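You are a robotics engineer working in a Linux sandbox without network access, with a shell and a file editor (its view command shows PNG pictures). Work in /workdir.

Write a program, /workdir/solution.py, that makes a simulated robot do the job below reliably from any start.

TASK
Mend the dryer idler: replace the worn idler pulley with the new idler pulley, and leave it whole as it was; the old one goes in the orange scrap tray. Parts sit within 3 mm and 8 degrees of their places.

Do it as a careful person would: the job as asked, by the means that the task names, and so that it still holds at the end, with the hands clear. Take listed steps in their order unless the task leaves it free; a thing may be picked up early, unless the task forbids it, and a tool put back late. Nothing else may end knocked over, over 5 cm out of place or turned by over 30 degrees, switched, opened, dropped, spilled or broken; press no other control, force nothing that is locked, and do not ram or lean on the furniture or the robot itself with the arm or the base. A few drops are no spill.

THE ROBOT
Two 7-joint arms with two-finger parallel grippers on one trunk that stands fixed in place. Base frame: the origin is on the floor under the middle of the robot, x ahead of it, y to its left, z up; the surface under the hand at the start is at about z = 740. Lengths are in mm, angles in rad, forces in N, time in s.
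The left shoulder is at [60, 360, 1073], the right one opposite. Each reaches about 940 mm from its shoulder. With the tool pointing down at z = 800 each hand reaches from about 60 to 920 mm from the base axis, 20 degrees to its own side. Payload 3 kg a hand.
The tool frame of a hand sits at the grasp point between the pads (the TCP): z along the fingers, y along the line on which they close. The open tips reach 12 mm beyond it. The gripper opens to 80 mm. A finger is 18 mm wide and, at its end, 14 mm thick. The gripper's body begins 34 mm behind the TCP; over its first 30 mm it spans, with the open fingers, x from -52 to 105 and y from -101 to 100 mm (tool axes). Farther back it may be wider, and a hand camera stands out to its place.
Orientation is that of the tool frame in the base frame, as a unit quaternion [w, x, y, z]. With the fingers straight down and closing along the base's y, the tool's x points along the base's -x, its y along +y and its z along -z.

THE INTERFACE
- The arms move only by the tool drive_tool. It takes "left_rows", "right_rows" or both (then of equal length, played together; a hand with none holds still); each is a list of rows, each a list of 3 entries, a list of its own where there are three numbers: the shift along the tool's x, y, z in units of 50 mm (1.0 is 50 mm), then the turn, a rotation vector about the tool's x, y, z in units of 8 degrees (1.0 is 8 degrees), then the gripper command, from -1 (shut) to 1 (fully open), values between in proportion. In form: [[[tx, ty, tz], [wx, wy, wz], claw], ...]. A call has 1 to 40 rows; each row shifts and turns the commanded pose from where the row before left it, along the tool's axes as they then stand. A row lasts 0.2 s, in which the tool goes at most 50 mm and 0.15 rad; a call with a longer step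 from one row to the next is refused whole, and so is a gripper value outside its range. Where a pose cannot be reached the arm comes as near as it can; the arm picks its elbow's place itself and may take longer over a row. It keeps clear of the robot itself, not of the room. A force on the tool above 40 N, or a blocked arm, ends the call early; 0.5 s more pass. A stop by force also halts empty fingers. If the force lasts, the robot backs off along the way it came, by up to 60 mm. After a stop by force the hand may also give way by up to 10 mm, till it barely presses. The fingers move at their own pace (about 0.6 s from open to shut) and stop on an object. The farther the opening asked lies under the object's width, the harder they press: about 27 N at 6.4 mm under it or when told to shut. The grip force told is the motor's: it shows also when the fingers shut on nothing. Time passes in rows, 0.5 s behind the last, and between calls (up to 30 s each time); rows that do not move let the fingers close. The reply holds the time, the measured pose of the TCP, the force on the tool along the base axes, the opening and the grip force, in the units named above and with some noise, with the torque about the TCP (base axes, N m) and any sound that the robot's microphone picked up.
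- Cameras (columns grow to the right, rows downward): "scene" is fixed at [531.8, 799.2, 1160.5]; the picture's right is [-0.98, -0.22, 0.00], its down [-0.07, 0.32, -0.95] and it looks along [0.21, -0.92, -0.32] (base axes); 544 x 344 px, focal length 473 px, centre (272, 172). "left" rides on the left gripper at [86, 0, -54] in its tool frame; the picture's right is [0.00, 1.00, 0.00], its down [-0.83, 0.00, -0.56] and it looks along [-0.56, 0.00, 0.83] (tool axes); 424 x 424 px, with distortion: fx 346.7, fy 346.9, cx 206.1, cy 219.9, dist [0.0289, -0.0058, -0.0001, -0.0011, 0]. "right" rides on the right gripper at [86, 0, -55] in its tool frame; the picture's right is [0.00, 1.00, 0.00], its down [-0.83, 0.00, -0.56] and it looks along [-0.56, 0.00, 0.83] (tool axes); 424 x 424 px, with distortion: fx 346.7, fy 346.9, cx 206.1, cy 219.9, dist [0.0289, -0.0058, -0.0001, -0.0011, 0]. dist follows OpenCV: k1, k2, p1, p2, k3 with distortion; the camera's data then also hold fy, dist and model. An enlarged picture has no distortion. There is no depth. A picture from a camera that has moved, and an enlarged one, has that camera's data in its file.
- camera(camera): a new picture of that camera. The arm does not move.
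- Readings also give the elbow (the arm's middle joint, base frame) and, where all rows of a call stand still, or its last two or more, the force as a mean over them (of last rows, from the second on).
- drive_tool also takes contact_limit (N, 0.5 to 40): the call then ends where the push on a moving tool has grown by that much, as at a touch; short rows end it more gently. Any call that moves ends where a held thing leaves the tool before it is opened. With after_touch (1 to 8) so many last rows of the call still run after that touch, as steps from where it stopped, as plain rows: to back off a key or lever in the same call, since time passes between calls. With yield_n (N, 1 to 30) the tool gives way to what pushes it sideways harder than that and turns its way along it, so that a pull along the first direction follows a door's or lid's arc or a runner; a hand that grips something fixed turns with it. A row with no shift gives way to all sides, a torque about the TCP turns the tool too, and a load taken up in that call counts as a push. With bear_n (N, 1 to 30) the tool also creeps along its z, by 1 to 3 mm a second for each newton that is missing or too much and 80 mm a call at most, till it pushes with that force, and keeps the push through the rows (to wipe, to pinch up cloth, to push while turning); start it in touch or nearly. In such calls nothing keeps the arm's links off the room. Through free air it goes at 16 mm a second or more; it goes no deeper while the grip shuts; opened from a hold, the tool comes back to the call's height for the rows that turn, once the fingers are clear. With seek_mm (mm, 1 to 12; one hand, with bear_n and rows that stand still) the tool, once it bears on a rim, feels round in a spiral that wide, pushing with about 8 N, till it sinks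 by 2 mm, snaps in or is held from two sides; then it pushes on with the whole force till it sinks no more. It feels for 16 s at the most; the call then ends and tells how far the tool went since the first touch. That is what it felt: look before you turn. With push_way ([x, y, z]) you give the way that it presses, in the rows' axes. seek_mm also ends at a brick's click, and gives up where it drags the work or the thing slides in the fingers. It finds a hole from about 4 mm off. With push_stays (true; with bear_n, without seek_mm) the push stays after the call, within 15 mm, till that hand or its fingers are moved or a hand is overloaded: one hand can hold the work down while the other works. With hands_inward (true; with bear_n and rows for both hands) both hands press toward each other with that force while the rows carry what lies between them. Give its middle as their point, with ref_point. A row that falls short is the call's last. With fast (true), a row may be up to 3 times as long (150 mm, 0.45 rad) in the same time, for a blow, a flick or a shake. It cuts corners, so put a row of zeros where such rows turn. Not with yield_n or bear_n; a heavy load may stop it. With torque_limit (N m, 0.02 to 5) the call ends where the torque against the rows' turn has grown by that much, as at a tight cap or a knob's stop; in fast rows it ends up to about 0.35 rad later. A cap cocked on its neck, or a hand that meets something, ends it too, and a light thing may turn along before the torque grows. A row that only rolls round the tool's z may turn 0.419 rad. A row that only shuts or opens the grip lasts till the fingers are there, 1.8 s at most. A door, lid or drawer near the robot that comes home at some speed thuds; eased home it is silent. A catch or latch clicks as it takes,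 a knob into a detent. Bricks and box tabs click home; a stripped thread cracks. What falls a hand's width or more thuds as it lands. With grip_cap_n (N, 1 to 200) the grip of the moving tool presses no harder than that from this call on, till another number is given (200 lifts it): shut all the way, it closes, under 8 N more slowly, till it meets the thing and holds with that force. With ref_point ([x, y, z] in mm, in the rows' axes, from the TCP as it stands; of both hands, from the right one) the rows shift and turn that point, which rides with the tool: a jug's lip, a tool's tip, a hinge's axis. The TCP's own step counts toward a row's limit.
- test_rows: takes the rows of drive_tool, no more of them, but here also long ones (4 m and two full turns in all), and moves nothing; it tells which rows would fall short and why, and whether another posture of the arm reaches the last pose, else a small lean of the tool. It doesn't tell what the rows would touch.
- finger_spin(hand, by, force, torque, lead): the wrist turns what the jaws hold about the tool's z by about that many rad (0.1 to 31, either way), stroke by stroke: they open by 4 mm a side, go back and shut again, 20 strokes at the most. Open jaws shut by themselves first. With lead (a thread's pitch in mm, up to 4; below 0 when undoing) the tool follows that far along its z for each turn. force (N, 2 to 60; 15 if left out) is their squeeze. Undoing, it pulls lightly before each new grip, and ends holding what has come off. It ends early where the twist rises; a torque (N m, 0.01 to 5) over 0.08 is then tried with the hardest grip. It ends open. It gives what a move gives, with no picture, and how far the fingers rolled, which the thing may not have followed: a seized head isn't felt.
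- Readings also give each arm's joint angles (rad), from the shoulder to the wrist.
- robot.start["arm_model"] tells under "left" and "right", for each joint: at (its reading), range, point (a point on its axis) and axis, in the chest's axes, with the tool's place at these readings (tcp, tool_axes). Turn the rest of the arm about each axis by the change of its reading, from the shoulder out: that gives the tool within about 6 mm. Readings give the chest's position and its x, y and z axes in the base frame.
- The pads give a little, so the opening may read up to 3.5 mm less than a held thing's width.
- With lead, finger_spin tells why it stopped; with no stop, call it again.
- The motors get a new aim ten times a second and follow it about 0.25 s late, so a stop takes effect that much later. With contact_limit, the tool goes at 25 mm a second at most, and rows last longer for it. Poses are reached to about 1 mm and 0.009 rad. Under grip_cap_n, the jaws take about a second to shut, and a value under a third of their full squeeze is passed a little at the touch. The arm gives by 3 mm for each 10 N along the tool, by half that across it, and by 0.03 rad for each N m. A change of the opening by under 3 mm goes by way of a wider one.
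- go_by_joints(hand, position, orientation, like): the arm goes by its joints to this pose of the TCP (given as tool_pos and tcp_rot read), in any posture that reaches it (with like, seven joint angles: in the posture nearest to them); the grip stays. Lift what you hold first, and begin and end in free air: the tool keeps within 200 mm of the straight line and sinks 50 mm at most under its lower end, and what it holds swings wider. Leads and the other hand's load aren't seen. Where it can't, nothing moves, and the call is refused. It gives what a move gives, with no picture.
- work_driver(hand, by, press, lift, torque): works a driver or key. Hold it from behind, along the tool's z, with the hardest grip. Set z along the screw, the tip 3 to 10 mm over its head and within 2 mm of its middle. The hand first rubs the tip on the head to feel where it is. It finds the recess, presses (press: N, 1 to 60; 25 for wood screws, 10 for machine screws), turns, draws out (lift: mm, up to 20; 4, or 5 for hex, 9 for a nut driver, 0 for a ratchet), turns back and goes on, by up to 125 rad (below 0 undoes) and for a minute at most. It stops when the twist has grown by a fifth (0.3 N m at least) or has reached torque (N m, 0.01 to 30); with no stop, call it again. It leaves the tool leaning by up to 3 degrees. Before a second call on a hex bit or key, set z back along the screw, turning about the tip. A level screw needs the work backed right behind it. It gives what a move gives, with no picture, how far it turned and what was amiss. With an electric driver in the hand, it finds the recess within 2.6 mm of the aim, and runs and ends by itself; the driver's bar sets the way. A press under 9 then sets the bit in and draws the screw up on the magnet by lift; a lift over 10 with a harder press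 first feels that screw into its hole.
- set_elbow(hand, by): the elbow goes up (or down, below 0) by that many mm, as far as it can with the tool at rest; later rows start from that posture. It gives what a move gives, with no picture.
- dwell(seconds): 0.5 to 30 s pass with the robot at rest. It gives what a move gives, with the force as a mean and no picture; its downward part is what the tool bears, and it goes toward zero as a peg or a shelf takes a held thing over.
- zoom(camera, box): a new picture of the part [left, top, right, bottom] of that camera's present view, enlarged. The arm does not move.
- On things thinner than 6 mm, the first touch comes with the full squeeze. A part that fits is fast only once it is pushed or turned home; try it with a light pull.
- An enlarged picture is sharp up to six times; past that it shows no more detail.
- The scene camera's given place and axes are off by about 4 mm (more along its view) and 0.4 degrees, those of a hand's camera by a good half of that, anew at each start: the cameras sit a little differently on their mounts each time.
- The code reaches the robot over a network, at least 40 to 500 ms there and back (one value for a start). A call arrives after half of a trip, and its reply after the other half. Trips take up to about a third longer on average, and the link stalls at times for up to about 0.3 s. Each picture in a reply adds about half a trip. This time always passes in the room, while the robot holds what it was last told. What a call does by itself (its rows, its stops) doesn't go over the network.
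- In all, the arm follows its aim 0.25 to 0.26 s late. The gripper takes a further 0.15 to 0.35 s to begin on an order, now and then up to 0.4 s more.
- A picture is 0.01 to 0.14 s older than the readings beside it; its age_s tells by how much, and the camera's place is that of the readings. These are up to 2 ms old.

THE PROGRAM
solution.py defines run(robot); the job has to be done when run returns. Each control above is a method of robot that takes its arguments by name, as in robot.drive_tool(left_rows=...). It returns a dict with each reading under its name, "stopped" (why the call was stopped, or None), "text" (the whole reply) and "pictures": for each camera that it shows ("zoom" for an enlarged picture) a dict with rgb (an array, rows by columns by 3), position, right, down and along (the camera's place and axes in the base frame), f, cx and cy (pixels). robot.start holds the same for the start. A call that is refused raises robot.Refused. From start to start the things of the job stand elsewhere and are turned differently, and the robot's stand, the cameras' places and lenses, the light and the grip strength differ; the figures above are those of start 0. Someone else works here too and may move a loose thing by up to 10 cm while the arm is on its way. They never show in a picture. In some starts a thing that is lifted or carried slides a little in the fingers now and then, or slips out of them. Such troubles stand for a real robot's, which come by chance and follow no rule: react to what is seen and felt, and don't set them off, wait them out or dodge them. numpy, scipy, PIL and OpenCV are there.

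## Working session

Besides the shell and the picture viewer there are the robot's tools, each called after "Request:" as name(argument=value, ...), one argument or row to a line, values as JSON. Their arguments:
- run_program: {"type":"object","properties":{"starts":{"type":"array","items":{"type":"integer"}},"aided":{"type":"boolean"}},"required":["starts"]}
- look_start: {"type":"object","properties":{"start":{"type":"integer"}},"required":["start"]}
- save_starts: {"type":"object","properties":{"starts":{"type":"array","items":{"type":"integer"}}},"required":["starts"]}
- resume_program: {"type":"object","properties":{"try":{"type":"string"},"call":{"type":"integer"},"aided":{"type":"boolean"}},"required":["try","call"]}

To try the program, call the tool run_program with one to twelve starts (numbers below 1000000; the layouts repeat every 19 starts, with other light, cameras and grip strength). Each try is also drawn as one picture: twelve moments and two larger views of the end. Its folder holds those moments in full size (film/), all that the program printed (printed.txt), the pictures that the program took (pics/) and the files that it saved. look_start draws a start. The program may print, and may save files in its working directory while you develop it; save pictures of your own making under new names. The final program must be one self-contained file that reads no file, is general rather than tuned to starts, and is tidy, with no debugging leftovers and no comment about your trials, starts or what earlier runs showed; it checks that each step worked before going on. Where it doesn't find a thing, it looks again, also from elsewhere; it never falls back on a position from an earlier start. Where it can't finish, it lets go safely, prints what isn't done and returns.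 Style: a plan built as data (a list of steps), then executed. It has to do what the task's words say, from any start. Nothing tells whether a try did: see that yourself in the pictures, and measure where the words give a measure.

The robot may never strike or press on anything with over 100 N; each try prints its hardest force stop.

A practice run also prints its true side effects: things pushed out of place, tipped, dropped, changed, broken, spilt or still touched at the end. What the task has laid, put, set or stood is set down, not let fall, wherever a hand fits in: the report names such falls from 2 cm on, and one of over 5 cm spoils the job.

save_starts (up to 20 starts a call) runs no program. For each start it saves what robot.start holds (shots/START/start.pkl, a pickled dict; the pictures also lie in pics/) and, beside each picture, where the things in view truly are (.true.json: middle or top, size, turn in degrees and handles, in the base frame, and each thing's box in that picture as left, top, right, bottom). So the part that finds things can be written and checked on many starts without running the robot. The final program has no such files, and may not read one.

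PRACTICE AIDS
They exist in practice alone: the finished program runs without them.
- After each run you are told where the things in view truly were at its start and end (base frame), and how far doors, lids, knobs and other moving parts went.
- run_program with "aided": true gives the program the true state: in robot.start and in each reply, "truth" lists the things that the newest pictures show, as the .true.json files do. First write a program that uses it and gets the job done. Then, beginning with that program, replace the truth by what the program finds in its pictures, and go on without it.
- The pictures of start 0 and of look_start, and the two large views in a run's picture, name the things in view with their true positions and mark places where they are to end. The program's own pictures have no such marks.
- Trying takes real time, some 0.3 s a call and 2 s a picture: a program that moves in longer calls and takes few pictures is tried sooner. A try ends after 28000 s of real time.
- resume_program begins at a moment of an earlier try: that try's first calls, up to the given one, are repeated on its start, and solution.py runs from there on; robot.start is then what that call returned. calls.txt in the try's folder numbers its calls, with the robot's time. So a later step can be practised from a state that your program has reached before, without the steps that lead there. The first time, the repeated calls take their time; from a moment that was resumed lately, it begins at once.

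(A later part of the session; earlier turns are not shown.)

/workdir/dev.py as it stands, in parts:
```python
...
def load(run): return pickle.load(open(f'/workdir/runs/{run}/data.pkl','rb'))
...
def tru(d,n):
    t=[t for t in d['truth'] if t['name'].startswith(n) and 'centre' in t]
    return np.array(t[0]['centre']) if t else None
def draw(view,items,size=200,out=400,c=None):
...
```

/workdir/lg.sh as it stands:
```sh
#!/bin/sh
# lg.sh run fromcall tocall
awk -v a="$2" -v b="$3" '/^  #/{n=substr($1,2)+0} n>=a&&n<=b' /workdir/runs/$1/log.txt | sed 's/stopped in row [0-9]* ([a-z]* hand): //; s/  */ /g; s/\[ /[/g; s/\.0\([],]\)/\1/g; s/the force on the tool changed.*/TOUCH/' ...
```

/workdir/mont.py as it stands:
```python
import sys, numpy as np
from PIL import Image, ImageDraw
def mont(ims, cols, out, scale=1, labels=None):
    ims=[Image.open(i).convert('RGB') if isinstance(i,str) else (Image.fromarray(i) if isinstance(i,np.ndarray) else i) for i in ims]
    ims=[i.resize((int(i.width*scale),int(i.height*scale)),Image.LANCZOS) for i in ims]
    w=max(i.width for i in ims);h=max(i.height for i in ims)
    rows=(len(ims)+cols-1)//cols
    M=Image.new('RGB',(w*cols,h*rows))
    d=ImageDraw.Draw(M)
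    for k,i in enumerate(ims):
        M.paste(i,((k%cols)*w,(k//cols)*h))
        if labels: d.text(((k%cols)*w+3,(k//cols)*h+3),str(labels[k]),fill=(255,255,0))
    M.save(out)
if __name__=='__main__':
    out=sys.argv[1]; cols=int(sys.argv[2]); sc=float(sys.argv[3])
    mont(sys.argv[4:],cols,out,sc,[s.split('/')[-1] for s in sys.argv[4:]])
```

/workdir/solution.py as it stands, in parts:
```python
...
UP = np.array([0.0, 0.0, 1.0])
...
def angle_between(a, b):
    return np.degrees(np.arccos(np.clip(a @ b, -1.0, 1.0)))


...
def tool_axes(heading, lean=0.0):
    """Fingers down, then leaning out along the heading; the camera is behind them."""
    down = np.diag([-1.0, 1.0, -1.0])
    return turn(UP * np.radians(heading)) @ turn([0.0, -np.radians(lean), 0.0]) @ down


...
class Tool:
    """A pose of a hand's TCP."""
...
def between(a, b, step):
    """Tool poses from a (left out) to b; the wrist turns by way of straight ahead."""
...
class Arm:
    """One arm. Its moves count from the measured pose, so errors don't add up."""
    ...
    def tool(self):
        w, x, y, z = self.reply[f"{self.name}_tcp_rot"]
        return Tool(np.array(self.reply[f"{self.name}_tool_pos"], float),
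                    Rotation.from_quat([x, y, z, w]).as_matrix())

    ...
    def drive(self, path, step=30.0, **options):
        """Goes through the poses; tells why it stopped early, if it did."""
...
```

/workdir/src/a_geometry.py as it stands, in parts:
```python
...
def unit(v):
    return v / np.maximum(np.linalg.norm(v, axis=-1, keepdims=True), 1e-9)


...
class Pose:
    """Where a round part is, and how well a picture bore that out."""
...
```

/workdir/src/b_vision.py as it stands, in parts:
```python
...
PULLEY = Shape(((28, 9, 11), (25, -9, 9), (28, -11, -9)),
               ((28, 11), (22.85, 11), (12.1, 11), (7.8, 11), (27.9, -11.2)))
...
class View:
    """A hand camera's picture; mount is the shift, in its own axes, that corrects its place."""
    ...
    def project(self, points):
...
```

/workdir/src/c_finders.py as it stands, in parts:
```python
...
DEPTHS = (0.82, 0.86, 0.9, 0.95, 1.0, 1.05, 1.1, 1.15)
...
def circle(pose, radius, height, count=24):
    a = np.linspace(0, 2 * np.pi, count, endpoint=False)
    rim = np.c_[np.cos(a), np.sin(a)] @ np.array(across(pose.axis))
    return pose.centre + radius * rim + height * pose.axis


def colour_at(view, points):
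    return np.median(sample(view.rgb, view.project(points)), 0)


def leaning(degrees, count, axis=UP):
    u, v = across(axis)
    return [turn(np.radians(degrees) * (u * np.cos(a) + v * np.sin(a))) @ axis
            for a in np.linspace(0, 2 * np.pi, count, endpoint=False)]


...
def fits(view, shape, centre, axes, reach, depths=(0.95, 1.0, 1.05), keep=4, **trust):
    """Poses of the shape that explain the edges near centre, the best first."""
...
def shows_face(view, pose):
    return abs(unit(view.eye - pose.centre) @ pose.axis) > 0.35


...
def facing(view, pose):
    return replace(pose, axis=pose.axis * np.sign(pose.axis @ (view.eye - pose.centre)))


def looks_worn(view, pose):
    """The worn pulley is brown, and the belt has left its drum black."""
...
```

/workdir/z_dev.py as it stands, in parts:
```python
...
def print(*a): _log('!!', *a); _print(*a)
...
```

```bash
cd /workdir && ./lg.sh 012_start202 43 52 | cut -c1-150; echo ...; grep -A1 PIC runs/012_start202/log.txt | grep -v '^--' | paste - - | sed 's/  */ /g; s/new \[[^]]*\] t[0-9]* | //; s/| worn[^\t]*//' | awk '{n=substr($1,2)+0} n>52 && n<330' | cut -c1-130 | awk '!/None/ || NR%6==0' | head -60
```

```text
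 #43 80.1 r 1 [784.9 -140.2 798.5] hd80 ln1 F [0.1, -0.3, 0.3] gap 11.9 
 #44 81.3 r 2 [785. -140.6 813.3] hd80 ln1 F [0.4, 0.2, -0.1] gap 11.9 
 #45 85.5 r 13 [775.9 -139.1 851.5] hd-0 ln0 F [0.4, 0, 1.1] gap 79.8 
 #46 PIC 18 right new [651, -144, 763] t0 | red [770, -81, 779] t90 | worn [760, -45, 784] t0
 find_cap None 0.8s
 #47 89.3 r 9 [746.7 -188.1 925.9] hd50 ln0 F [-1.1, 0.5, -1.1] gap 79.8 
 #48 PIC 19 right new [651, -144, 763] t0 | red [770, -81, 779] t90 | worn [760, -45, 784] t0
 find_cap [768.9 -84. 782.7] tilt 90.7 m0.00 0.8s
 #49 93.2 r 9 [760.8 -83.7 869.6] hd-0 ln0 F [-0.1, -0.5, 1] gap 79.8 
 #50 PIC 20 right new [651, -144, 763] t0 | red [770, -81, 779] t90 | worn [760, -45, 784] t0
 find_cap None 1.6s
 #51 97.8 r 9 [728.5 -128.1 942. ] hd50 ln0 F [0.3, 0.1, -0.1] gap 79.8 
 #52 PIC 21 right new [651, -144, 763] t0 | red [770, -81, 779] t90 | worn [760, -45, 784] t0
 find_cap None 1.4s
...
 #58 PIC 24 right red [770.0, -81.0, 779.0] t90 	 find_cap [789.1 -68.1 760.4] tilt 0.0 m0.00 0.8s
 #62 PIC 26 right red [770.0, -81.0, 779.0] t90 	 find_cap [769.3 -82.6 781.5] tilt 89.6 m0.00 0.8s
 #64 PIC 27 right red [770.0, -81.0, 779.0] t90 	 find_held None 0.3s
 #68 PIC 29 right red [770.0, -81.0, 779.0] t90 	 find_cap [769. -83. 782.2] tilt 89.5 m0.00 0.9s
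 #76 PIC 33 right red [770.0, -81.0, 779.0] t90 	 find_cap None 0.9s
 #89 PIC 39 left red [770.0, -81.0, 779.0] t90 	 find_cap None 0.0s
 #94 PIC 41 right red [770.0, -81.0, 779.0] t90 	 find_cap [765.7 -86.6 785.5] tilt 25.6 m0.00 0.9s
 #102 PIC 45 right red [770.0, -81.0, 779.0] t90 	 find_cap None 0.9s
 #104 PIC 46 right red [770.0, -81.0, 779.0] t90 	 find_cap [774.1 -76.7 777.3] tilt 13.6 m0.00 0.8s
 #115 PIC 51 left red [770.0, -81.0, 779.0] t90 	 find_cap None 0.0s
 #130 PIC 57 right red [770.0, -81.0, 779.0] t90 	 find_cap None 1.6s
 #144 PIC 62 right red [770.0, -81.0, 779.0] t90 	 find_cap [768. -84.2 782.9] tilt 90.2 m0.00 0.9s
 #146 PIC 63 right red [770.0, -81.0, 779.0] t90 	 find_cap None 1.5s
 #148 PIC 64 right red [770.0, -81.0, 779.0] t90 	 find_cap [769.2 -82.7 781.7] tilt 89.9 m0.00 0.9s
 #154 PIC 67 right red [770.0, -81.0, 779.0] t90 	 find_cap [769.1 -83.1 782.1] tilt 89.4 m0.00 0.8s
 #158 PIC 69 right red [770.0, -81.0, 779.0] t90 	 find_cap None 1.5s
 #160 PIC 70 right red [770.0, -81.0, 779.0] t90 	 find_cap [769.3 -82.6 781.5] tilt 89.7 m0.00 0.8s
 #166 PIC 73 right red [770.0, -81.0, 779.0] t90 	 find_cap [769. -82.9 782.1] tilt 89.7 m0.00 0.8s
 #170 PIC 75 right red [770.0, -81.0, 779.0] t90 	 find_cap None 1.4s
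 #172 PIC 76 right red [770.0, -81.0, 779.0] t90 	 find_cap [768.9 -83.1 782.8] tilt 89.6 m0.00 0.8s
 #178 PIC 79 right red [770.0, -81.0, 779.0] t90 	 find_cap [769. -82.9 782.1] tilt 89.8 m0.00 0.8s
 #184 PIC 81 right red [770.0, -81.0, 779.0] t90 	 find_cap [769.1 -82.6 782.2] tilt 89.5 m0.00 0.8s
 #190 PIC 84 right red [770.0, -81.0, 779.0] t90 	 find_cap [769.1 -82.9 782.3] tilt 89.4 m0.00 0.8s
 #196 PIC 87 right red [770.0, -81.0, 779.0] t90 	 find_cap None 1.5s
 #202 PIC 90 right red [770.0, -81.0, 779.0] t90 	 find_cap [789.5 -67.7 760.4] tilt 0.0 m0.00 0.8s
 #206 PIC 92 right red [770.0, -81.0, 779.0] t90 	 find_cap [769.6 -82.7 781.8] tilt 89.6 m0.00 0.8s
 #208 PIC 93 right red [770.0, -81.0, 779.0] t90 	 find_held None 0.3s
 #220 PIC 99 right red [770.0, -81.0, 779.0] t90 	 find_cap None 0.8s
 #232 PIC 104 right red [770.0, -81.0, 779.0] t90 	 find_cap [ 742.5 -121.4 813. ] tilt 24.5 m0.00 0.8s
 #234 PIC 105 right red [770.0, -81.0, 779.0] t90 	 find_cap None 1.4s
 #236 PIC 106 right red [770.0, -81.0, 779.0] t90 	 find_cap [767.8 -84. 783.7] tilt 89.4 m0.00 0.8s
 #246 PIC 111 right red [770.0, -81.0, 779.0] t90 	 find_cap None 2.2s
 #259 PIC 117 left red [770.0, -81.0, 779.0] t90 	 find_cap None 2.2s
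 #262 PIC 118 right red [770.0, -81.0, 779.0] t90 	 find_cap [770.8 -79.3 779.3] tilt 20.9 m0.00 0.8s
 #272 PIC 123 right red [770.0, -81.0, 779.0] t90 	 find_cap [ 740.1 -105.1 804.4] tilt 70.4 m0.00 0.8s
 #276 PIC 125 right red [770.0, -81.0, 779.0] t90 	 find_cap [767.7 -82.5 783.5] tilt 74.4 m0.00 0.8s
 #278 PIC 126 right red [770.0, -81.0, 779.0] t90 	 find_held [771.5 -82.6 780.3] tilt 103.3 m0.54 0.3s
 #280 PIC 127 right red [770.0, -81.0, 779.0] t90 	 find_held [770.7 -80. 778.3] tilt 84.8 m0.66 0.3s
 #285 PIC 128 right red [771.0, -80.0, 818.0] t89 	 find_held [772. -80.8 817.7] tilt 83.7 m0.99 0.3s
 #287 PIC 129 right red [781.0, -118.0, 799.0] t49 	 find_held [ 781.5 -118.2 798.1] tilt 44.8 m0.92 0.3s
 #293 PIC 130 right red [779.0, -126.0, 799.0] t45 	 find_held [ 779.1 -127.3 798.4] tilt 40.6 m0.93 0.3s
 #304 PIC 131 right red [788.0, -149.0, 760.0] t0 	 find_cap [ 788.8 -149.9 760.4] tilt 0.0 m0.00 0.8s
 #307 PIC 132 left red [788.0, -149.0, 760.0] t0 	 find_tray [761.7 169.1 752.4] 0.0s
 #309 PIC 133 left red [788.0, -149.0, 760.0] t0 	 find_pulley {'worn': True} [760.1 -44.6 784.8] tilt 0.4 m0.88 0.3s
 #311 PIC 134 left red [788.0, -149.0, 760.0] t0 	 find_held [760.2 -44.6 785.3] tilt 0.2 m0.87 0.4s
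 #313 PIC 135 left red [788.0, -149.0, 760.0] t0 	 find_held [760.5 -44.6 785.2] tilt 0.3 m0.80 0.4s
 #317 PIC 136 left red [788.0, -149.0, 760.0] t0 	 find_held [760.8 -43.2 824.4] tilt 0.4 m0.88 0.4s
 #319 PIC 137 left red [788.0, -149.0, 760.0] t0 	 find_held [762.8 168.5 795.9] tilt 0.3 m0.88 0.4s
 #325 PIC 138 left red [788.0, -149.0, 760.0] t0 	 find_pulley {'worn': True} [761.5 169.9 768.4] tilt 0.6 m0.96 0.3s
 #328 PIC 139 right red [788.0, -149.0, 760.0] t0 	 find_pulley {'worn': False} [ 651.8 -144.3 763.3] tilt 0.5 m0.96 0.3s
```

```bash
cd /workdir && ./lg.sh 012_start202 352 400 | cut -c1-170
```

```text
 #352 PIC 148 right new [739, -88, 778] t6 | red [788, -149, 760] t0 | worn [761, 169, 767] t0
 find_held [739.7 -89.3 778.4] tilt 5.7 m0.96 0.4s
 #353 775.8 r 11 [740.7 -89.2 785.9] hd30 ln5 F [-0.2, -0.7, -0.1] gap 76.2 {'contact_limit': 6} 
 #354 PIC 149 right new [739, -88, 778] t6 | red [788, -149, 760] t0 | worn [761, 169, 767] t0
 find_held [739.7 -89.2 778.1] tilt 5.7 m0.88 0.4s
 #355 777.6 r 1 [739.4 -89.3 786.2] hd30 ln6 F [0.2, 0.9, 0.3] gap 76.2 
 #356 779.5 r 1 [739.5 -89.8 785.9] hd30 ln6 F [0, -0.5, 0.4] gap 55.1 
 #357 781.3 r 5 [740. -91.1 807.5] hd30 ln6 F [0.7, 0, -0.6] gap 55.1 
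 #358 PIC 150 right new [740, -90, 799] t5 | red [788, -149, 760] t0 | worn [761, 169, 767] t0
 find_held [740.4 -91. 799.3] tilt 5.5 m0.88 0.4s
 #359 784.4 r 12 [744.5 -50.4 831.8] hd62 ln3 F [0.4, 1, -1] gap 55.1 
 #360 PIC 151 right new [744, -50, 824] t3 | red [788, -149, 760] t0 | worn [761, 169, 767] t0
 find_held [744.9 -51.1 824.1] tilt 2.8 m0.85 0.4s
 find_shaft None 0.0s
 #361 787.2 r 12 [747.9 -50.9 832.1] hd39 ln2 F [0.4, 0.1, -0.6] gap 55.1 
 #362 PIC 152 right new [748, -51, 824] t2 | red [788, -149, 760] t0 | worn [761, 169, 767] t0
 find_shaft None 0.1s
 #363 789.6 r 5 [748.8 -53.5 870.4] hd39 ln1 F [0, -0.4, -0.9] gap 55.1 
 #364 PIC 153 right new [749, -53, 862] t1 | red [788, -149, 760] t0 | worn [761, 169, 767] t0
 find_shaft [759.4 -45.9 784.4] tilt 0.0 m0.65 0.1s
 #365 791.2 r 4 [749. -53.7 868.6] hd39 ln1 F [0.1, -0.3, 0] gap 55.1 
 #366 792.2 r 4 [749. -53.6 868. ] hd39 ln1 F [0.2, -0.2, 1.3] gap 55.1 
 #367 793.2 r 4 [749. -53.5 866.6] hd39 ln1 F [0.4, 0.2, -0.3] gap 55.1 
 #368 794.2 r 4 [748.9 -53.4 865.6] hd39 ln1 F [0, 0.2, 0.3] gap 55.1 
!! While trying to put the new pulley on the shaft: the right arm falls short.
 #369 797.0 r 10 [667.1 -71.2 801.9] hd30 ln0 F [0.2, -0.7, -0.1] gap 55.1 
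 #370 PIC 154 right new [667, -71, 794] t1 | red [788, -149, 760] t0 | worn [761, 169, 767] t0
 find_held [667.4 -71.6 793.9] tilt 0.5 m0.88 0.4s
 #371 799.0 r 2 [665.8 -68.3 779.3] hd30 ln0 F [-0.1, -0.2, -0.7] gap 55.1 
 #372 800.0 r 1 [665. -69.6 780.6] hd30 ln1 F [0.7, 0.4, 0.3] gap 55.1 
 #373 801.9 r 9 [665. -70.3 771.4] hd30 ln1 F [-1, 0.1, -0.5] gap 55.1 {'contact_limit': 4} TOUCH
 #374 803.3 r 1 [665. -70.3 771.4] hd30 ln1 F [0.1, 0.3, 1] gap 67.8 
 #375 804.9 r 4 [665.4 -70.2 805.8] hd30 ln0 F [-0.4, -0.1, -0.8] gap 67.8 
 #376 806.3 r 1 [665.2 -69.8 805.5] hd30 ln1 F [0, 0.1, -0.3] gap 80.0 
 #377 807.3 r 1 [665.1 -69.9 813.1] hd30 ln1 F [0.5, -0.8, -0.3] gap 80.0 
 #378 809.3 r 6 [656.1 -69.6 849.6] hd-0 ln0 F [0.6, 0.5, -0.4] gap 80.0 
 #379 PIC 155 right new [665, -70, 763] t0 | red [788, -149, 760] t0 | worn [761, 169, 767] t0
 find_pulley {'worn': False} [665.6 -70.6 763.4] tilt 0.6 m0.92 0.3s
 #380 812.9 r 6 [665.2 -70.6 822.3] hd30 ln0 F [-0.1, 0.4, -0.2] gap 75.8 
 #381 PIC 156 right new [665, -70, 763] t0 | red [788, -149, 760] t0 | worn [761, 169, 767] t0
 find_held [665.5 -70.8 763.5] tilt 0.2 m0.90 0.4s
 #382 816.8 r 11 [665.1 -71.2 770.5] hd30 ln0 F [-0.3, 0.5, 0] gap 75.8 {'contact_limit': 6} 
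 #383 PIC 157 right new [665, -70, 763] t0 | red [788, -149, 760] t0 | worn [761, 169, 767] t0
 find_held [665.8 -70.7 763.2] tilt 0.2 m0.87 0.4s
 #384 818.5 r 1 [666.2 -70.8 771.9] hd30 ln0 F [-0.1, 0.7, -0.1] gap 75.8 
 #385 820.5 r 1 [666. -71. 771.8] hd30 ln0 F [0.1, 0.7, 0.6] gap 54.9 
 #386 823.0 r 9 [665.1 -70.8 804. ] hd30 ln0 F [0.1, 0.2, -0.6] gap 54.9 
 #387 PIC 158 right new [665, -71, 795] t0 | red [788, -149, 760] t0 | worn [761, 169, 767] t0
 find_held [665. -71.6 795.8] tilt 0.4 m0.86 0.4s
 #388 826.5 r 12 [720.3 -28.3 825.7] hd74 ln0 F [0.3, -1.1, -0.8] gap 54.9 
 #389 PIC 159 right new [720, -29, 817] t0 | red [788, -149, 760] t0 | worn [761, 169, 767] t0
 find_held [720.9 -29.5 817.8] tilt 0.3 m0.86 0.4s
 find_shaft [760.3 -45.4 784.4] tilt 0.0 m0.76 0.0s
 #390 828.3 r 4 [722.7 -30.9 827. ] hd74 ln0 F [0.1, -1, -0.3] gap 54.9 
 #391 829.3 r 4 [724. -31.2 826.6] hd74 ln0 F [-0.1, -0.5, -0.1] gap 54.9 
 #392 830.3 r 4 [725.4 -32.1 826.7] hd74 ln0 F [-0.5, -0.2, -0.5] gap 54.9 
 #393 831.3 r 4 [725.5 -32.9 826.2] hd74 ln0 F [0.1, -0.2, -0.2] gap 54.9 
!! While trying to put the new pulley on the shaft: the right arm falls short.
 #394 833.7 r 8 [666.2 -68.8 802.4] hd30 ln1 F [-0.1, 0.2, 0] gap 54.9 
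 #395 PIC 160 right new [666, -69, 794] t0 | red [788, -149, 760] t0 | worn [761, 169, 767] t0
 find_held [666. -69.4 794.9] tilt 0.4 m0.85 0.4s
 #396 835.8 r 2 [665.3 -70. 780.5] hd30 ln1 F [0.8, 0.1, -0.6] gap 54.9 
 #397 837.6 r 9 [665.6 -69.5 771.6] hd30 ln1 F [-0.2, -0.3, -0.6] gap 54.9 {'contact_limit': 4} TOUCH
 #398 839.0 r 1 [665.5 -69.5 771.6] hd30 ln1 F [0.1, 0.2, 0] gap 68.0 
 #399 840.6 r 4 [665.7 -68.9 806.6] hd30 ln1 F [0.8, -0.4, 0.1] gap 68.0 
 #400 842.0 r 1 [665.9 -69. 806.6] hd30 ln1 F [-0.5, 0.5, 0.7] gap 79.9 
```

```bash
cd /workdir && sed -n '1,3p;283,300p;359,368p' runs/012_start202/calls.txt | cut -c1-200; ./lg.sh 012_start202 281 303 | grep -v PIC | cut -c1-150; python - <<'EOF'
import pickle,glob
s=pickle.load(open(sorted(glob.glob('shots/*/start.pkl'))[0],'rb'))
for h in ('left','right'):
    m=s['arm_model'][h]
    print(h, type(m), m if not isinstance(m,dict) else {k:(v if k!='joints' else None) for k,v in m.items()})
    if isinstance(m,dict) and 'joints' in m:
        for j in m['joints']: print(j)
print([k for k in s])
EOF
```

```text
1 2.1 s drive_tool
2 5.1 s drive_tool
3 5.3 s camera
283 644.1 s drive_tool
284 646.9 s drive_tool
285 647.1 s camera
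286 653.0 s drive_tool
287 653.3 s camera
288 655.0 s drive_tool
289 656.0 s drive_tool
290 657.0 s drive_tool
291 658.0 s drive_tool
292 659.4 s drive_tool
293 659.7 s camera
294 661.1 s drive_tool
295 662.1 s drive_tool
296 663.1 s drive_tool
297 666.3 s drive_tool
298 668.4 s drive_tool
299 669.8 s drive_tool
300 671.3 s drive_tool
359 784.4 s drive_tool
360 784.7 s camera
361 787.2 s drive_tool
362 787.5 s camera
363 789.6 s drive_tool
364 789.9 s camera
365 791.2 s drive_tool
366 792.2 s drive_tool
367 793.2 s drive_tool
368 794.2 s drive_tool
 #281 641.5 r 1 [770.4 -83.9 785.1] hd93 ln36 F [0.6, -0.9, -0.1] gap 46.0 
 #282 642.5 r 1 [770.9 -83.8 783.1] hd93 ln36 F [-0.3, 0, 0.5] gap 46.0 
 #283 644.1 r 1 [770.8 -85.3 783.3] hd93 ln36 F [-0.6, -2, -0.4] gap 24.6 
 #284 646.9 r 10 [771.4 -84.6 821. ] hd93 ln36 F [0.5, -0.7, -0.6] gap 24.6 
 find_held [772. -80.8 817.7] tilt 83.7 m0.99 0.3s
 #286 653.0 r 37 [779.2 -117.8 804.1] hd-7 ln3 F [0.5, -0.7, -0.3] gap 24.6 
 find_held [781.5 -118.2 798.1] tilt 44.8 m0.92 0.3s
 #288 655.0 r 15 [778.3 -119.5 802.3] hd-10 ln5 F [-0.6, 0.2, 0.4] gap 24.6 
 #289 656.0 r 15 [777.1 -119.9 802.1] hd-11 ln5 F [0.3, 0.5, -0.4] gap 24.6 
 #290 657.0 r 14 [776.8 -121.8 802.1] hd-13 ln6 F [0.4, 0.9, -0.9] gap 24.6 
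 #291 658.0 r 14 [777.2 -122. 801.3] hd-14 ln6 F [-0.3, 0.1, -0.2] gap 24.6 
!! While trying to pull off the retainer cap and lay it aside: the right arm falls short.
 #292 659.4 r 15 [777. -126.1 804.4] hd-18 ln8 F [-0.9, 0.6, -0.7] gap 24.6 
 find_held [779.1 -127.3 798.4] tilt 40.6 m0.93 0.3s
 #294 661.1 r 13 [776.5 -127.5 804.3] hd-20 ln8 F [0.4, 0.2, -0.5] gap 24.6 
 #295 662.1 r 13 [776.5 -129. 803.1] hd-22 ln9 F [-0.9, 0.3, -0.5] gap 24.6 
 #296 663.1 r 12 [776.9 -129.6 802.5] hd-24 ln10 F [0, -0.6, 0] gap 24.6 
 #297 666.3 r 12 [785.1 -145. 782.1] hd-74 ln31 F [-0.4, -0.2, -0.1] gap 24.6 
 #298 668.4 r 13 [786.3 -145.1 769.9] hd-73 ln31 F [0, 0.3, 0.8] gap 24.6 {'contact_limit': 4} TOUCH
 #299 669.8 r 1 [786.2 -145.1 769.9] hd-73 ln31 F [0.5, -0.4, -0.2] gap 37.9 
 #300 671.3 r 4 [784.7 -144.5 803.9] hd-73 ln31 F [0.4, -0.7, -0.3] gap 37.9 
 #301 672.7 r 1 [784.6 -144.3 803.9] hd-73 ln31 F [0.4, -0.4, -0.8] gap 49.7 
 #302 673.9 r 2 [785.3 -145.1 817.6] hd-73 ln31 F [-0.1, -0.7, 0.4] gap 49.7 
 #303 678.9 r 17 [776.8 -145.4 849.3] hd-0 ln0 F [0, 0.9, -0.7] gap 79.4 
left <class 'dict'> {'at': [0.35256, -0.02932, 0.08482, 2.31535, 0.00332, 0.85556, 0.43546], 'range': [[-2.86234, 2.86234], [-1.72788, 1.72788], [-2.86234, 2.86234], [0.10472, 3.03687], [-2.86234, 2.86234], [-0.57596, 3.12414], [-3.64774, 2.07694]], 'point': [[60.0, 360.0, 0.0], [60.0, 360.0, 0.0], [51.3, 363.2, 315.9], [126.0, 328.3, 318.3], [437.8, 183.0, 128.7], [437.8, 183.0, 128.7], [517.6, 145.9, 21.7]], 'axis': [[0.0, 0.0, -1.0], [0.3453, 0.9385, 0.0], [0.0274, -0.0101, -0.9996], [0.4235, 0.9059, 0.0025], [-0.6845, 0.3182, 0.6559], [0.4216, 0.9068, 0.0], [0.0001, -0.0001, 1.0]], 'slides': [False, False, False, False, False, False, False], 'tcp': [517.6, 145.9, -78.3], 'tool_axes': [[-1.0, -0.0003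, 0.0001], [-0.0003, 1.0, 0.0001], [-0.0001, 0.0001, -1.0]]}
right <class 'dict'> {'at': [0.19792, -0.05411, 0.08325, 2.22826, 0.00541, 0.96709, 0.27733], 'range': [[-2.86234, 2.86234], [-1.72788, 1.72788], [-2.86234, 2.86234], [0.10472, 3.03687], [-2.86234, 2.86234], [-0.57596, 3.12414], [-3.64774, 2.07694]], 'point': [[60.0, -360.0, 0.0], [60.0, -360.0, 0.0], [43.3, -363.4, 315.5], [122.4, -340.5, 320.0], [471.3, -240.5, 169.9], [471.3, -240.5, 169.9], [556.0, -216.4, 62.9]], 'axis': [[0.0, 0.0, 1.0], [-0.1966, 0.9805, 0.0], [-0.053, -0.0106, 0.9985], [-0.2773, 0.9608, -0.0045], [0.7917, 0.2258, -0.5676], [-0.2743, 0.9617, 0.0], [0.0001, 0.0, -1.0]], 'slides': [False, False, False, False, False, False, False], 'tcp': [556.0, -216.4, -37.1], 'tool_axes': [[-1.0, -0.0004, -0.0001], [-0.0004, 1.0, 0.0], [0.0001, 0.0, -1.0]]}
['stopped', 'text', 't', 'left_tool_pos', 'left_tcp_rot', 'left_contact_force', 'left_wrist_torque', 'left_finger_gap', 'left_grip_force', 'left_joint angles', 'left_elbow', 'right_tool_pos', 'right_tcp_rot', 'right_contact_force', 'right_wrist_torque', 'right_finger_gap', 'right_grip_force', 'right_joint angles', 'right_elbow', 'chest position', 'chest axes', 'pictures', 'arm_model']
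```

View /workdir/runs/012_start202/film.png

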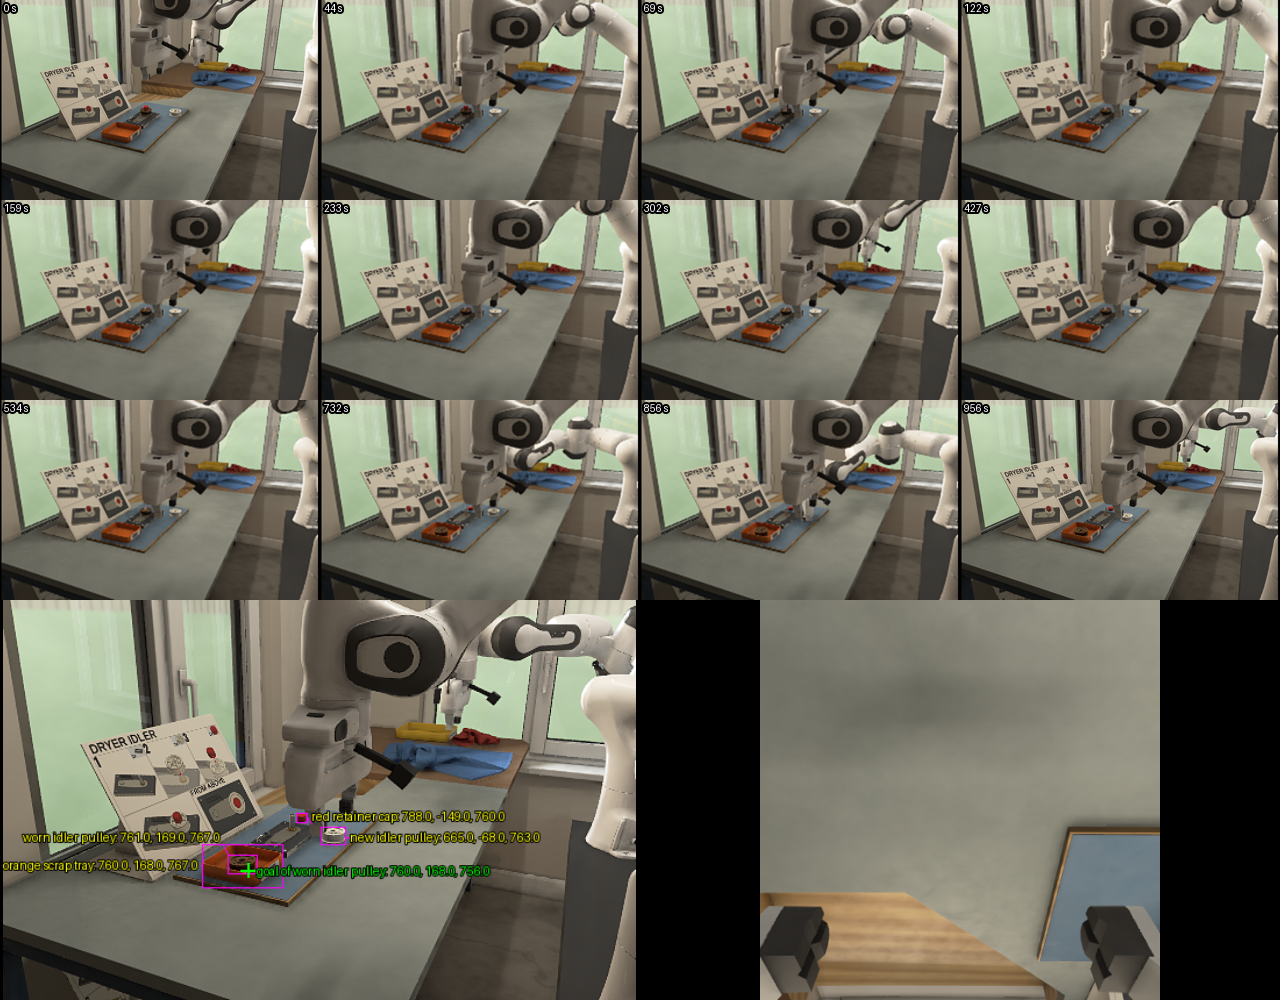

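```bash
cd /workdir && cat src/*.py > solution.py && cat >> solution.py <<'EOF'

def run(robot):
    np.set_printoptions(precision=2, suppress=True, linewidth=200)
    arm = Arm(robot, "right"); arm.opening = 0
    r = robot.dwell(seconds=0.5); arm.reply = r
    def show(tag): print(tag, arm.reply['t'], arm.tool.position, 'hd%.0f ln%.0f' % (arm.tool.heading, angle_between(arm.tool.axes[:, 2], -UP)), arm.reply['right_joint angles'], arm.reply['right_elbow'], [l for l in arm.reply['text'].split('\n') if not l.startswith(('left_', 'right_', 't:', 'chest'))])
    show('begin')
    a = arm.tool; b = Tool(np.array([786., -145, 830]), tool_axes(-73, 31))
    for t in between(a, b, 30)[2::3]:
        arm.drive([t]); show('')
    arm.drive([arm.home]); show('home')
    w = Rotation.from_matrix(arm.home.axes).as_quat()
    arm.reply = robot.go_by_joints(hand='right', position=arm.home.position.tolist(), orientation=[w[3], *w[:3]], like=[0.197, -0.054, 0.084, 2.229, 0.005, 0.967, 0.278]); show('joints')
EOF
```

```text
(no output)
```

Request:
resume_program(
  try="012_start202",
  call=285,
  aided=true,
)

```text
start 202: the program ran to its end; ended at 669 s after 11 calls; force stops 0; side effects: idler retainer is still touched; picture: runs/013_start202/film.png
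truly, at the start (base frame, mm): new idler pulley middle [651.0, -144.0, 763.0], turned 76.0 degrees; red retainer cap middle [760.0, -45.0, 804.0], turned -90.0 degrees; worn idler pulley middle [760.0, -45.0, 784.0], turned -90.0 degrees; scrap tray top [760.0, 168.0, 756.0], turned -90.0 degrees; orange scrap tray middle [760.0, 168.0, 767.0], turned -90.0 degrees; idler arm middle [760.0, -10.0, 778.0], turned -90.0 degrees; idler job board middle [750.0, -10.0, 746.0], turned -90.0 degrees
truly, at the end (base frame, mm): new idler pulley middle [651.0, -144.0, 763.0], turned 76.0 degrees; red retainer cap middle [472.0, -390.0, 985.0], turned -169.0 degrees; worn idler pulley middle [760.0, -45.0, 784.0], turned -87.0 degrees; scrap tray top [760.0, 168.0, 756.0], turned -90.0 degrees; orange scrap tray middle [760.0, 168.0, 767.0], turned -90.0 degrees
truly, parts that move: second window handle turns from 0 (shut) to 90 (open) degrees: 0 at the start, 0 to 0 on the way, 0 at the end
begin 648.6 [771.4 -84.6 820.8] hd93 ln36 [2.649, -1.515, -1.89, 1.293, -0.84, 0.923, -1.124] [376.2, -440.1, 1067.6] []
 650.0 [772.5 -91.8 822.3] hd73 ln36 [2.595, -1.421, -1.997, 1.475, -0.944, 0.63, -0.698] [371.4, -463.9, 1084.5] ["right joints allow a turn about the tool's z of: [3.142, -2.967]"]
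 651.6 [775.6 -99.  822.4] hd53 ln35 [2.656, -1.257, -2.187, 1.557, -1.077, 0.391, -0.157] [371.1, -450.2, 1124.1] ["right joints allow a turn about the tool's z of: [2.443, -3.491]"]
 653.0 [ 776.4 -106.2  824.1] hd33 ln34 [2.747, -1.129, -2.33, 1.569, -1.349, 0.344, 0.508] [368.8, -424.9, 1155.4] ["right joints allow a turn about the tool's z of: [1.571, -4.189]"]
 654.5 [ 779.2 -113.6  825.3] hd13 ln34 [2.742, -1.124, -2.271, 1.566, -1.649, 0.541, 1.077] [367.8, -420.0, 1161.3] ["right joints allow a turn about the tool's z of: [1.047, -4.712]"]
 655.9 [ 779.  -122.3  826.1] hd-7 ln33 [2.726, -1.169, -2.155, 1.566, -1.777, 0.834, 1.433] [373.8, -424.3, 1155.1] ["right joints allow a turn about the tool's z of: [0.698, -5.061]"]
 657.3 [ 782.  -126.7  828.3] hd-27 ln32 [2.784, -1.208, -2.101, 1.489, -1.749, 1.093, 1.681] [374.6, -400.4, 1146.6] ["right joints allow a turn about the tool's z of: [0.349, -5.236]"]
 658.6 [ 783.  -135.1  827.1] hd-46 ln32 [2.85, -1.269, -2.054, 1.37, -1.717, 1.323, 1.911] [378.4, -381.0, 1132.6] ["right joints allow a turn about the tool's z of: [0.175, -5.411]"]
 660.3 [ 785.1 -142.4  829.9] hd-63 ln31 [2.855, -1.7, -1.525, 1.225, -2.206, 1.808, 1.981] [383.8, -372.9, 1035.9] ['right hand out of reach, approached as far as the arm can: row 4 (row 4: joint 1, 2 at its end (1 is at the shoulder); short by 1.0 mm and 0.052 rad)', "right joints allow a turn about the tool's z of: [0.0, -5.585]"]
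home 664.8 [ 471.6 -389.5  989.6] hd-0 ln0 [1.433, -1.442, -1.257, 2.494, -1.241, 1.656, 0.824] [98.8, -677.8, 1136.8] ["right joints allow a turn about the tool's z of: [1.92, -4.363]"]
joints 669.2 [ 469.7 -390.1  989.8] hd0 ln0 [-0.185, -0.298, 0.112, 2.62, 0.049, 0.822, -0.113] [49.6, -348.6, 1399.8] []
```

```bash
cd /workdir && cat dev.py | head -60; python - <<'EOF'
import pickle
D=pickle.load(open('runs/012_start202/data.pkl','rb'))
print([t for t in D[19]['truth'] if t['name'].startswith('red')])
EOF
for r in runs/012_*; do echo -n "$r: "; awk '/FAULT/{f=1; split($0,a,"\x27"); nm=substr(a[2],1,3); if(nm=="ret")nm="red"; next} f&&/PIC/{ if (match($0, nm"[a-z ]* \\[[^]]*\\] t[0-9.]*")) {printf "%s; ", substr($0,RSTART,RLENGTH); f=0} }' $r/log.txt | sed 's/\.0//g'; echo; done
```

```text
import pickle,glob,time,sys,os
from mont import mont
for f in sorted(glob.glob('/workdir/src/[a-c]_*.py')): exec(open(f).read())
np.set_printoptions(precision=2,suppress=True,linewidth=170)
def load(run): return pickle.load(open(f'/workdir/runs/{run}/data.pkl','rb'))
MO=pickle.load(open('/workdir/mounts.pkl','rb'))
def mk(d,run=None):
    m=MO[run,d['hand']] if run else np.zeros(6)
    return View(d['pic'],Tool(*d['pose']),d['gap'],m[:3]+np.cross(m[3:],[0,0,150]))
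RUNS=[r.split('/')[-1] for r in sorted(glob.glob('/workdir/runs/00[56]_*'))]
def tru(d,n):
    t=[t for t in d['truth'] if t['name'].startswith(n) and 'centre' in t]
    return np.array(t[0]['centre']) if t else None
def draw(view,items,size=200,out=400,c=None):
    c=view.project(items[0][1].centre) if c is None else c; k=out/size
    M=np.array([[k,0,out/2-k*c[0]],[0,k,out/2-k*c[1]]])
    im=cv2.warpAffine(np.uint8(view.rgb*(0.6+0.4*view.free[...,None])),M,(out,out),flags=cv2.INTER_CUBIC)
    for sh,po in items:
        for p in view.project(outline(sh,po,view.eye)[0]):
            q=M@[*p,1]; cv2.circle(im,(int(round(q[0]*16)),int(round(q[1]*16))),14,(0,255,0),-1,cv2.LINE_AA,4)
    return im
[{'name': 'red retainer cap', 'centre': [770.0, -81.0, 779.0], 'size': [26.0, 26.0, 16.0], 'yaw': 14.0, 'tilt': 90, 'foot_top_z': [763.0, 794.0]}]
runs/012_start201: red  [689, 8, 760] t0; worn [758, 132, 775] t29; new  [902, -24, 758] t14; 
runs/012_start202: red  [770, -81, 779] t90; new  [739, -88, 778] t6; 
runs/012_start203: red  [645, 10, 760] t180; red  [644, 28, 760] t180; 
runs/012_start204: red  [747, -96, 808] t32; worn [763, 97, 767] t0; red  [689, -121, 760] t0; 
runs/012_start205: red  [687, -149, 803] t0; worn [710, -144, 784] t0; new  [735, -262, 763] t0; 
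runs/012_start206: worn [661, 36, 796] t43; new  [695, -137, 763] t0; 
runs/012_start207: red  [710, -43, 774] t0; worn [710, 131, 775] t26; new  [686, -24, 781] t8; 
runs/012_start208: red  [720, -45, 779] t90; worn [765, -20, 797] t52; new  [764, -76, 794] t45; 
runs/012_start209: red  [641, -48, 760] t180; worn [710, 58, 783] t17; new  [737, -68, 781] t8; 
runs/012_start210: new  [719, -88, 763] t0; red  [622, 7, 760] t180; 
runs/012_start211: red  [748, -102, 808] t31; worn [760, 105, 767] t0; 
runs/012_start212: red  [678, -12, 760] t0; new  [631, -4, 774] t26; 
```

```bash
cd /workdir && python - <<'EOF'
from dev import *
ims=[];lab=[]
for run,idx in (('012_start202',(18,19,20,21,24,27)),('012_start207',(31,32,33,43))):
    D=load(run)
    for i in idx:
        d=D[i]; v=View(d['pic'],Tool(*d['pose']),d['gap'],d['mount'])
        t=[t for t in d['truth'] if t['name'].startswith('red' if '202' in run else 'worn')][0]
        c=v.project(np.array(t['centre'],float))
        ims.append(draw(v,[(globals()[s],Pose(cc,a)) for _,s,cc,a in d['found']],200,300,c=np.clip(c,100,324))); lab.append(i)
mont(ims,5,'v/a.png',0.9,lab)
EOF
```

```text
(no output)
```

View /workdir/v/a.png

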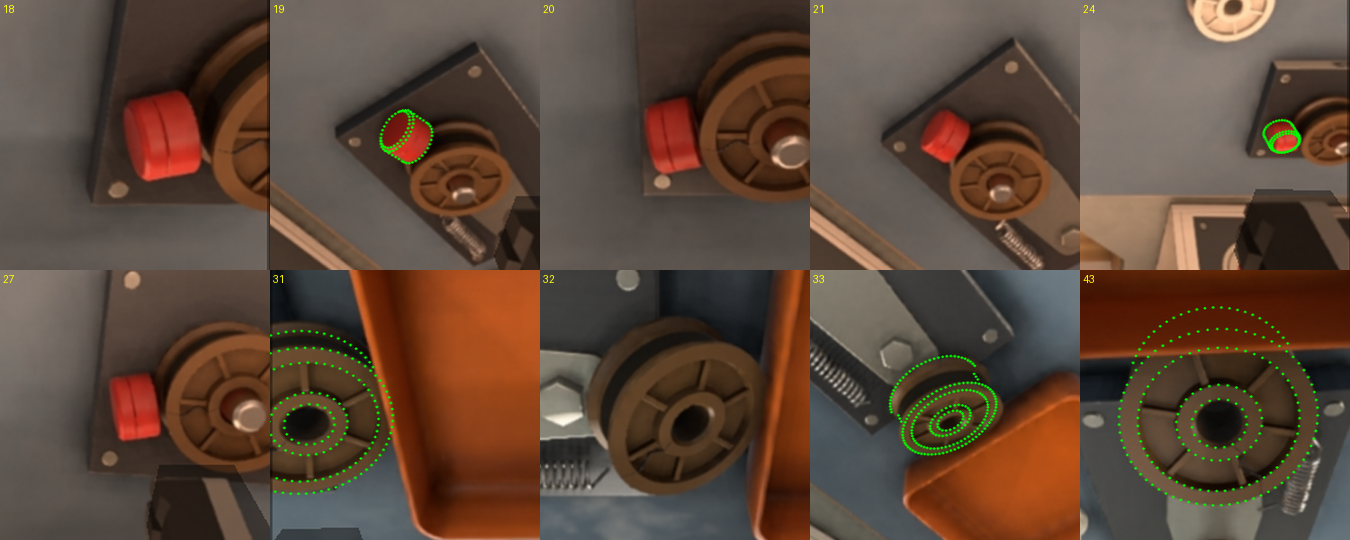

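```bash
cd /workdir && cat > t12.py <<'EOF'
from dev import *
D=load('012_start207')
flat = [UP] + leaning(14, 6) + leaning(28, 10)
for i in (31,32,33,35,43):
    d=D[i]; v=View(d['pic'],Tool(*d['pose']),d['gap'],d['mount'])
    c=tru(d,'worn').astype(float)
    for near in (c, np.array([718.6,126.9,767.])):
        r=fits(v,PULLEY,near,[facing(v,Pose(near,a)).axis for a in flat],30)
        print(i,near,[(p.centre.round(1).tolist(),round(p.tilt),round(p.match,2)) for p in r[:3]],looks_worn(v,r[0]))
    r=fits(v,PULLEY,near,[facing(v,Pose(near,a)).axis for a in flat],30,DEPTHS)
    print('   deep',[(p.centre.round(1).tolist(),round(p.tilt),round(p.match,2)) for p in r[:3]],looks_worn(v,r[0]))
EOF
python t12.py
```

```text
31 [710. 131. 775.] [([709.7, 132.7, 777.0], 26, 0.75), ([718.6, 126.9, 767.0], 29, 0.74), ([715.8, 129.8, 768.1], 19, 0.63)] True
31 [718.6 126.9 767. ] [([718.6, 126.9, 767.0], 29, 0.73), ([722.5, 126.5, 758.8], 18, 0.56), ([717.9, 133.4, 766.8], 30, 0.5)] True
   deep [([718.6, 126.9, 767.0], 29, 0.73), ([722.5, 126.5, 758.8], 18, 0.56), ([730.7, 122.2, 753.8], 35, 0.56)] True
32 [710. 131. 775.] [([713.3, 130.8, 772.2], 24, 0.59), ([708.6, 131.5, 775.1], 26, 0.53), ([717.6, 133.8, 769.2], 26, 0.49)] True
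32 [718.6 126.9 767. ] [([710.3, 131.6, 776.0], 26, 0.89), ([712.9, 130.7, 770.2], 27, 0.59), ([715.3, 134.9, 776.5], 23, 0.52)] True
   deep [([710.3, 131.6, 776.0], 26, 0.89), ([712.9, 130.7, 770.2], 27, 0.59), ([715.3, 134.9, 776.5], 23, 0.52)] True
33 [710. 131. 775.] [([717.2, 138.5, 761.8], 24, 0.69), ([710.3, 132.8, 772.6], 28, 0.66), ([712.2, 134.1, 772.2], 17, 0.64)] True
33 [718.6 126.9 767. ] [([716.9, 138.1, 762.3], 24, 0.7), ([711.2, 134.6, 774.3], 13, 0.62), ([713.6, 141.8, 761.7], 11, 0.58)] True
   deep [([716.9, 138.1, 762.3], 24, 0.7), ([711.2, 134.6, 774.3], 13, 0.62), ([713.6, 141.8, 761.7], 11, 0.58)] True
35 [710. 131. 775.] [([709.2, 130.7, 775.1], 29, 0.6), ([713.2, 130.8, 772.6], 25, 0.6), ([712.1, 135.2, 777.9], 17, 0.56)] True
35 [718.6 126.9 767. ] [([710.5, 132.0, 775.9], 26, 0.9), ([713.6, 135.3, 776.6], 25, 0.54), ([712.4, 130.3, 772.3], 29, 0.53)] True
   deep [([710.5, 132.0, 775.9], 26, 0.9), ([713.6, 135.3, 776.6], 25, 0.54), ([712.4, 130.3, 772.3], 29, 0.53)] True
43 [710. 131. 775.] [([710.4, 132.2, 776.3], 26, 0.8), ([710.4, 132.2, 776.3], 26, 0.8), ([712.0, 133.9, 773.1], 14, 0.48)] False
43 [718.6 126.9 767. ] [([710.4, 132.2, 776.3], 25, 0.81), ([710.5, 132.2, 776.3], 26, 0.8), ([711.7, 134.3, 773.2], 12, 0.5)] False
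   deep [([710.4, 132.2, 776.3], 25, 0.81), ([710.5, 132.2, 776.3], 26, 0.8), ([711.1, 133.9, 774.5], 16, 0.51)] False
```

```bash
cd /workdir && cat > t13.py <<'EOF'
from dev import *
from multiprocessing import Pool
def one(run):
    out=[]
    for i,d in enumerate(load(run)):
        v=View(d['pic'],Tool(*d['pose']),d['gap'],d['mount'])
        for n in ('worn','new'):
            c=tru(d,n)
            if c is None: continue
            px=v.project(c.astype(float))
            if not (20<px[0]<404 and 20<px[1]<404): continue
            t=[t for t in d['truth'] if t['name'].startswith(n)][0].get('tilt',0); t=min(t,180-t)
            p=fits(v,PULLEY,c.astype(float),[UP] if t<3 else [facing(v,Pose(c,a)).axis for a in leaning(t,16)],8)[0]
            if p.match<0.65 or np.linalg.norm(p.centre-c)>8 or not shows_face(v,p): continue
            p=facing(v,p); face=colour_at(v,circle(p,25.5,11)); sight=unit(v.eye-p.centre)
            drum=circle(p,25,0,48); drum=drum[np.argsort(-drum@sight)[:7]]
            out.append((run,i,n=='worn',face[2]/face[0],colour_at(v,drum).max()/face.max(),sight@p.axis,face.mean(),np.median(v.rgb.mean(2)),np.percentile(v.rgb.mean(2),90)))
    return out
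runs=[r.split('/')[-1] for r in sorted(glob.glob('runs/01[02]_*'))]
R=sum(Pool(8).map(one,runs),[]); pickle.dump(R,open('worn.pkl','wb'))
A=np.array([r[2:] for r in R],float); w=A[:,0]>0
for name,f in (('b/r',A[:,1]),('now',A[:,1]+np.where(A[:,3]<0.9,A[:,2],0.4)),('bright',A[:,4]),('rel50',A[:,4]/A[:,5]),('rel90',A[:,4]/A[:,6])):
    print(name,'worn',np.percentile(f[w],[0,1,50,99,100]),'new',np.percentile(f[~w],[0,1,50,99,100]),w.sum(),(~w).sum())
EOF
nproc; time python t13.py
```

```text
2
b/r worn [0.29 0.31 0.52 0.8  0.88] new [0.55 0.57 0.84 0.98 1.  ] 728 564
now worn [0.48 0.51 0.77 1.12 1.81] new [1.   1.05 1.46 2.03 2.12] 728 564
bright worn [ 39.79  45.    75.15 178.51 220.62] new [ 92.93  99.5  188.1  251.2  254.51] 728 564
rel50 worn [0.45 0.57 0.78 1.55 2.23] new [1.06 1.14 1.74 2.49 2.69] 728 564
rel90 worn [0.34 0.39 0.55 1.08 1.41] new [0.84 0.89 1.31 1.7  1.76] 728 564
real	1m49.640s
user	3m21.413s
sys	0m9.476s
```

```bash
cd /workdir && cat > t14.py <<'EOF'
from dev import *
R=pickle.load(open('worn.pkl','rb'))
A=np.array([r[2:] for r in R],float); w=A[:,0]>0
now=A[:,1]+np.where(A[:,3]<0.9,A[:,2],0.4); rel=A[:,4]/A[:,6]; rel5=A[:,4]/A[:,5]
print('errors now',((now<1.08)!=w).sum())
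for name,f in (('now+rel90',now+rel),('b/r+rel90',A[:,1]+rel),('b/r+rel50',A[:,1]+0.6*rel5),('now+rel50',now+0.6*rel5),('rel90',rel)):
    ths=np.linspace(0.5,3.5,301); e=[((f<t)!=w).sum() for t in ths]; k=int(np.argmin(e))
    print(name,'best',ths[k].round(2),e[k],'worn top',np.sort(f[w])[-14:],'new low',np.sort(f[~w])[:6])
f=now+rel
for k in np.argsort(-f*w)[:10]: print(R[k][:2],A[k,1:])
EOF
python t14.py
```

```text
errors now 25
now+rel90 best 2.2 5 worn top [1.98 2.   2.01 2.02 2.03 2.04 2.11 2.13 2.17 2.2  2.33 2.4  2.46 2.64] new low [2.15 2.25 2.25 2.25 2.26 2.26]
b/r+rel90 best 1.56 33 worn top [1.72 1.75 1.77 1.78 1.78 1.85 1.87 1.89 1.89 1.89 1.9  2.1  2.21 2.21] new low [1.4  1.46 1.46 1.46 1.47 1.47]
b/r+rel50 best 1.44 50 worn top [1.66 1.66 1.67 1.69 1.7  1.72 1.73 1.74 1.74 1.79 1.88 1.93 1.96 2.15] new low [1.19 1.21 1.22 1.22 1.23 1.27]
now+rel50 best 2.07 5 worn top [1.85 1.88 1.92 1.99 1.99 2.   2.03 2.04 2.06 2.13 2.24 2.28 2.34 2.41] new low [2.1  2.11 2.13 2.13 2.13 2.13]
rel90 best 0.84 27 worn top [0.94 0.95 0.97 1.06 1.06 1.06 1.08 1.11 1.12 1.12 1.14 1.31 1.4  1.41] new low [0.84 0.86 0.87 0.88 0.88 0.89]
('012_start208', 18) [  0.77   0.75   0.56 187.44 126.39 167.21]
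('012_start207', 44) [ 0.47  1.34  0.73 63.01 81.29 98.01]
('010_start43', 25) [  0.81   0.19   0.36 146.03  65.4  104.67]
('010_start39', 19) [  0.81   0.11   0.53 219.66 122.77 156.28]
('010_start44', 19) [  0.78   0.1    0.52 177.07 112.58 134.71]
('012_start201', 34) [  0.57   0.99   0.87  74.47  66.1  122.18]
('012_start205', 19) [  0.57   0.91   0.82  87.19  99.73 131.97]
('012_start205', 20) [  0.53   0.95   0.78  77.86  92.1  123.2 ]
('012_start211', 36) [  0.59   0.81   0.8   88.24  72.16 137.58]
('012_start208', 25) [  0.77   0.14   0.55 179.95 119.81 159.97]
```

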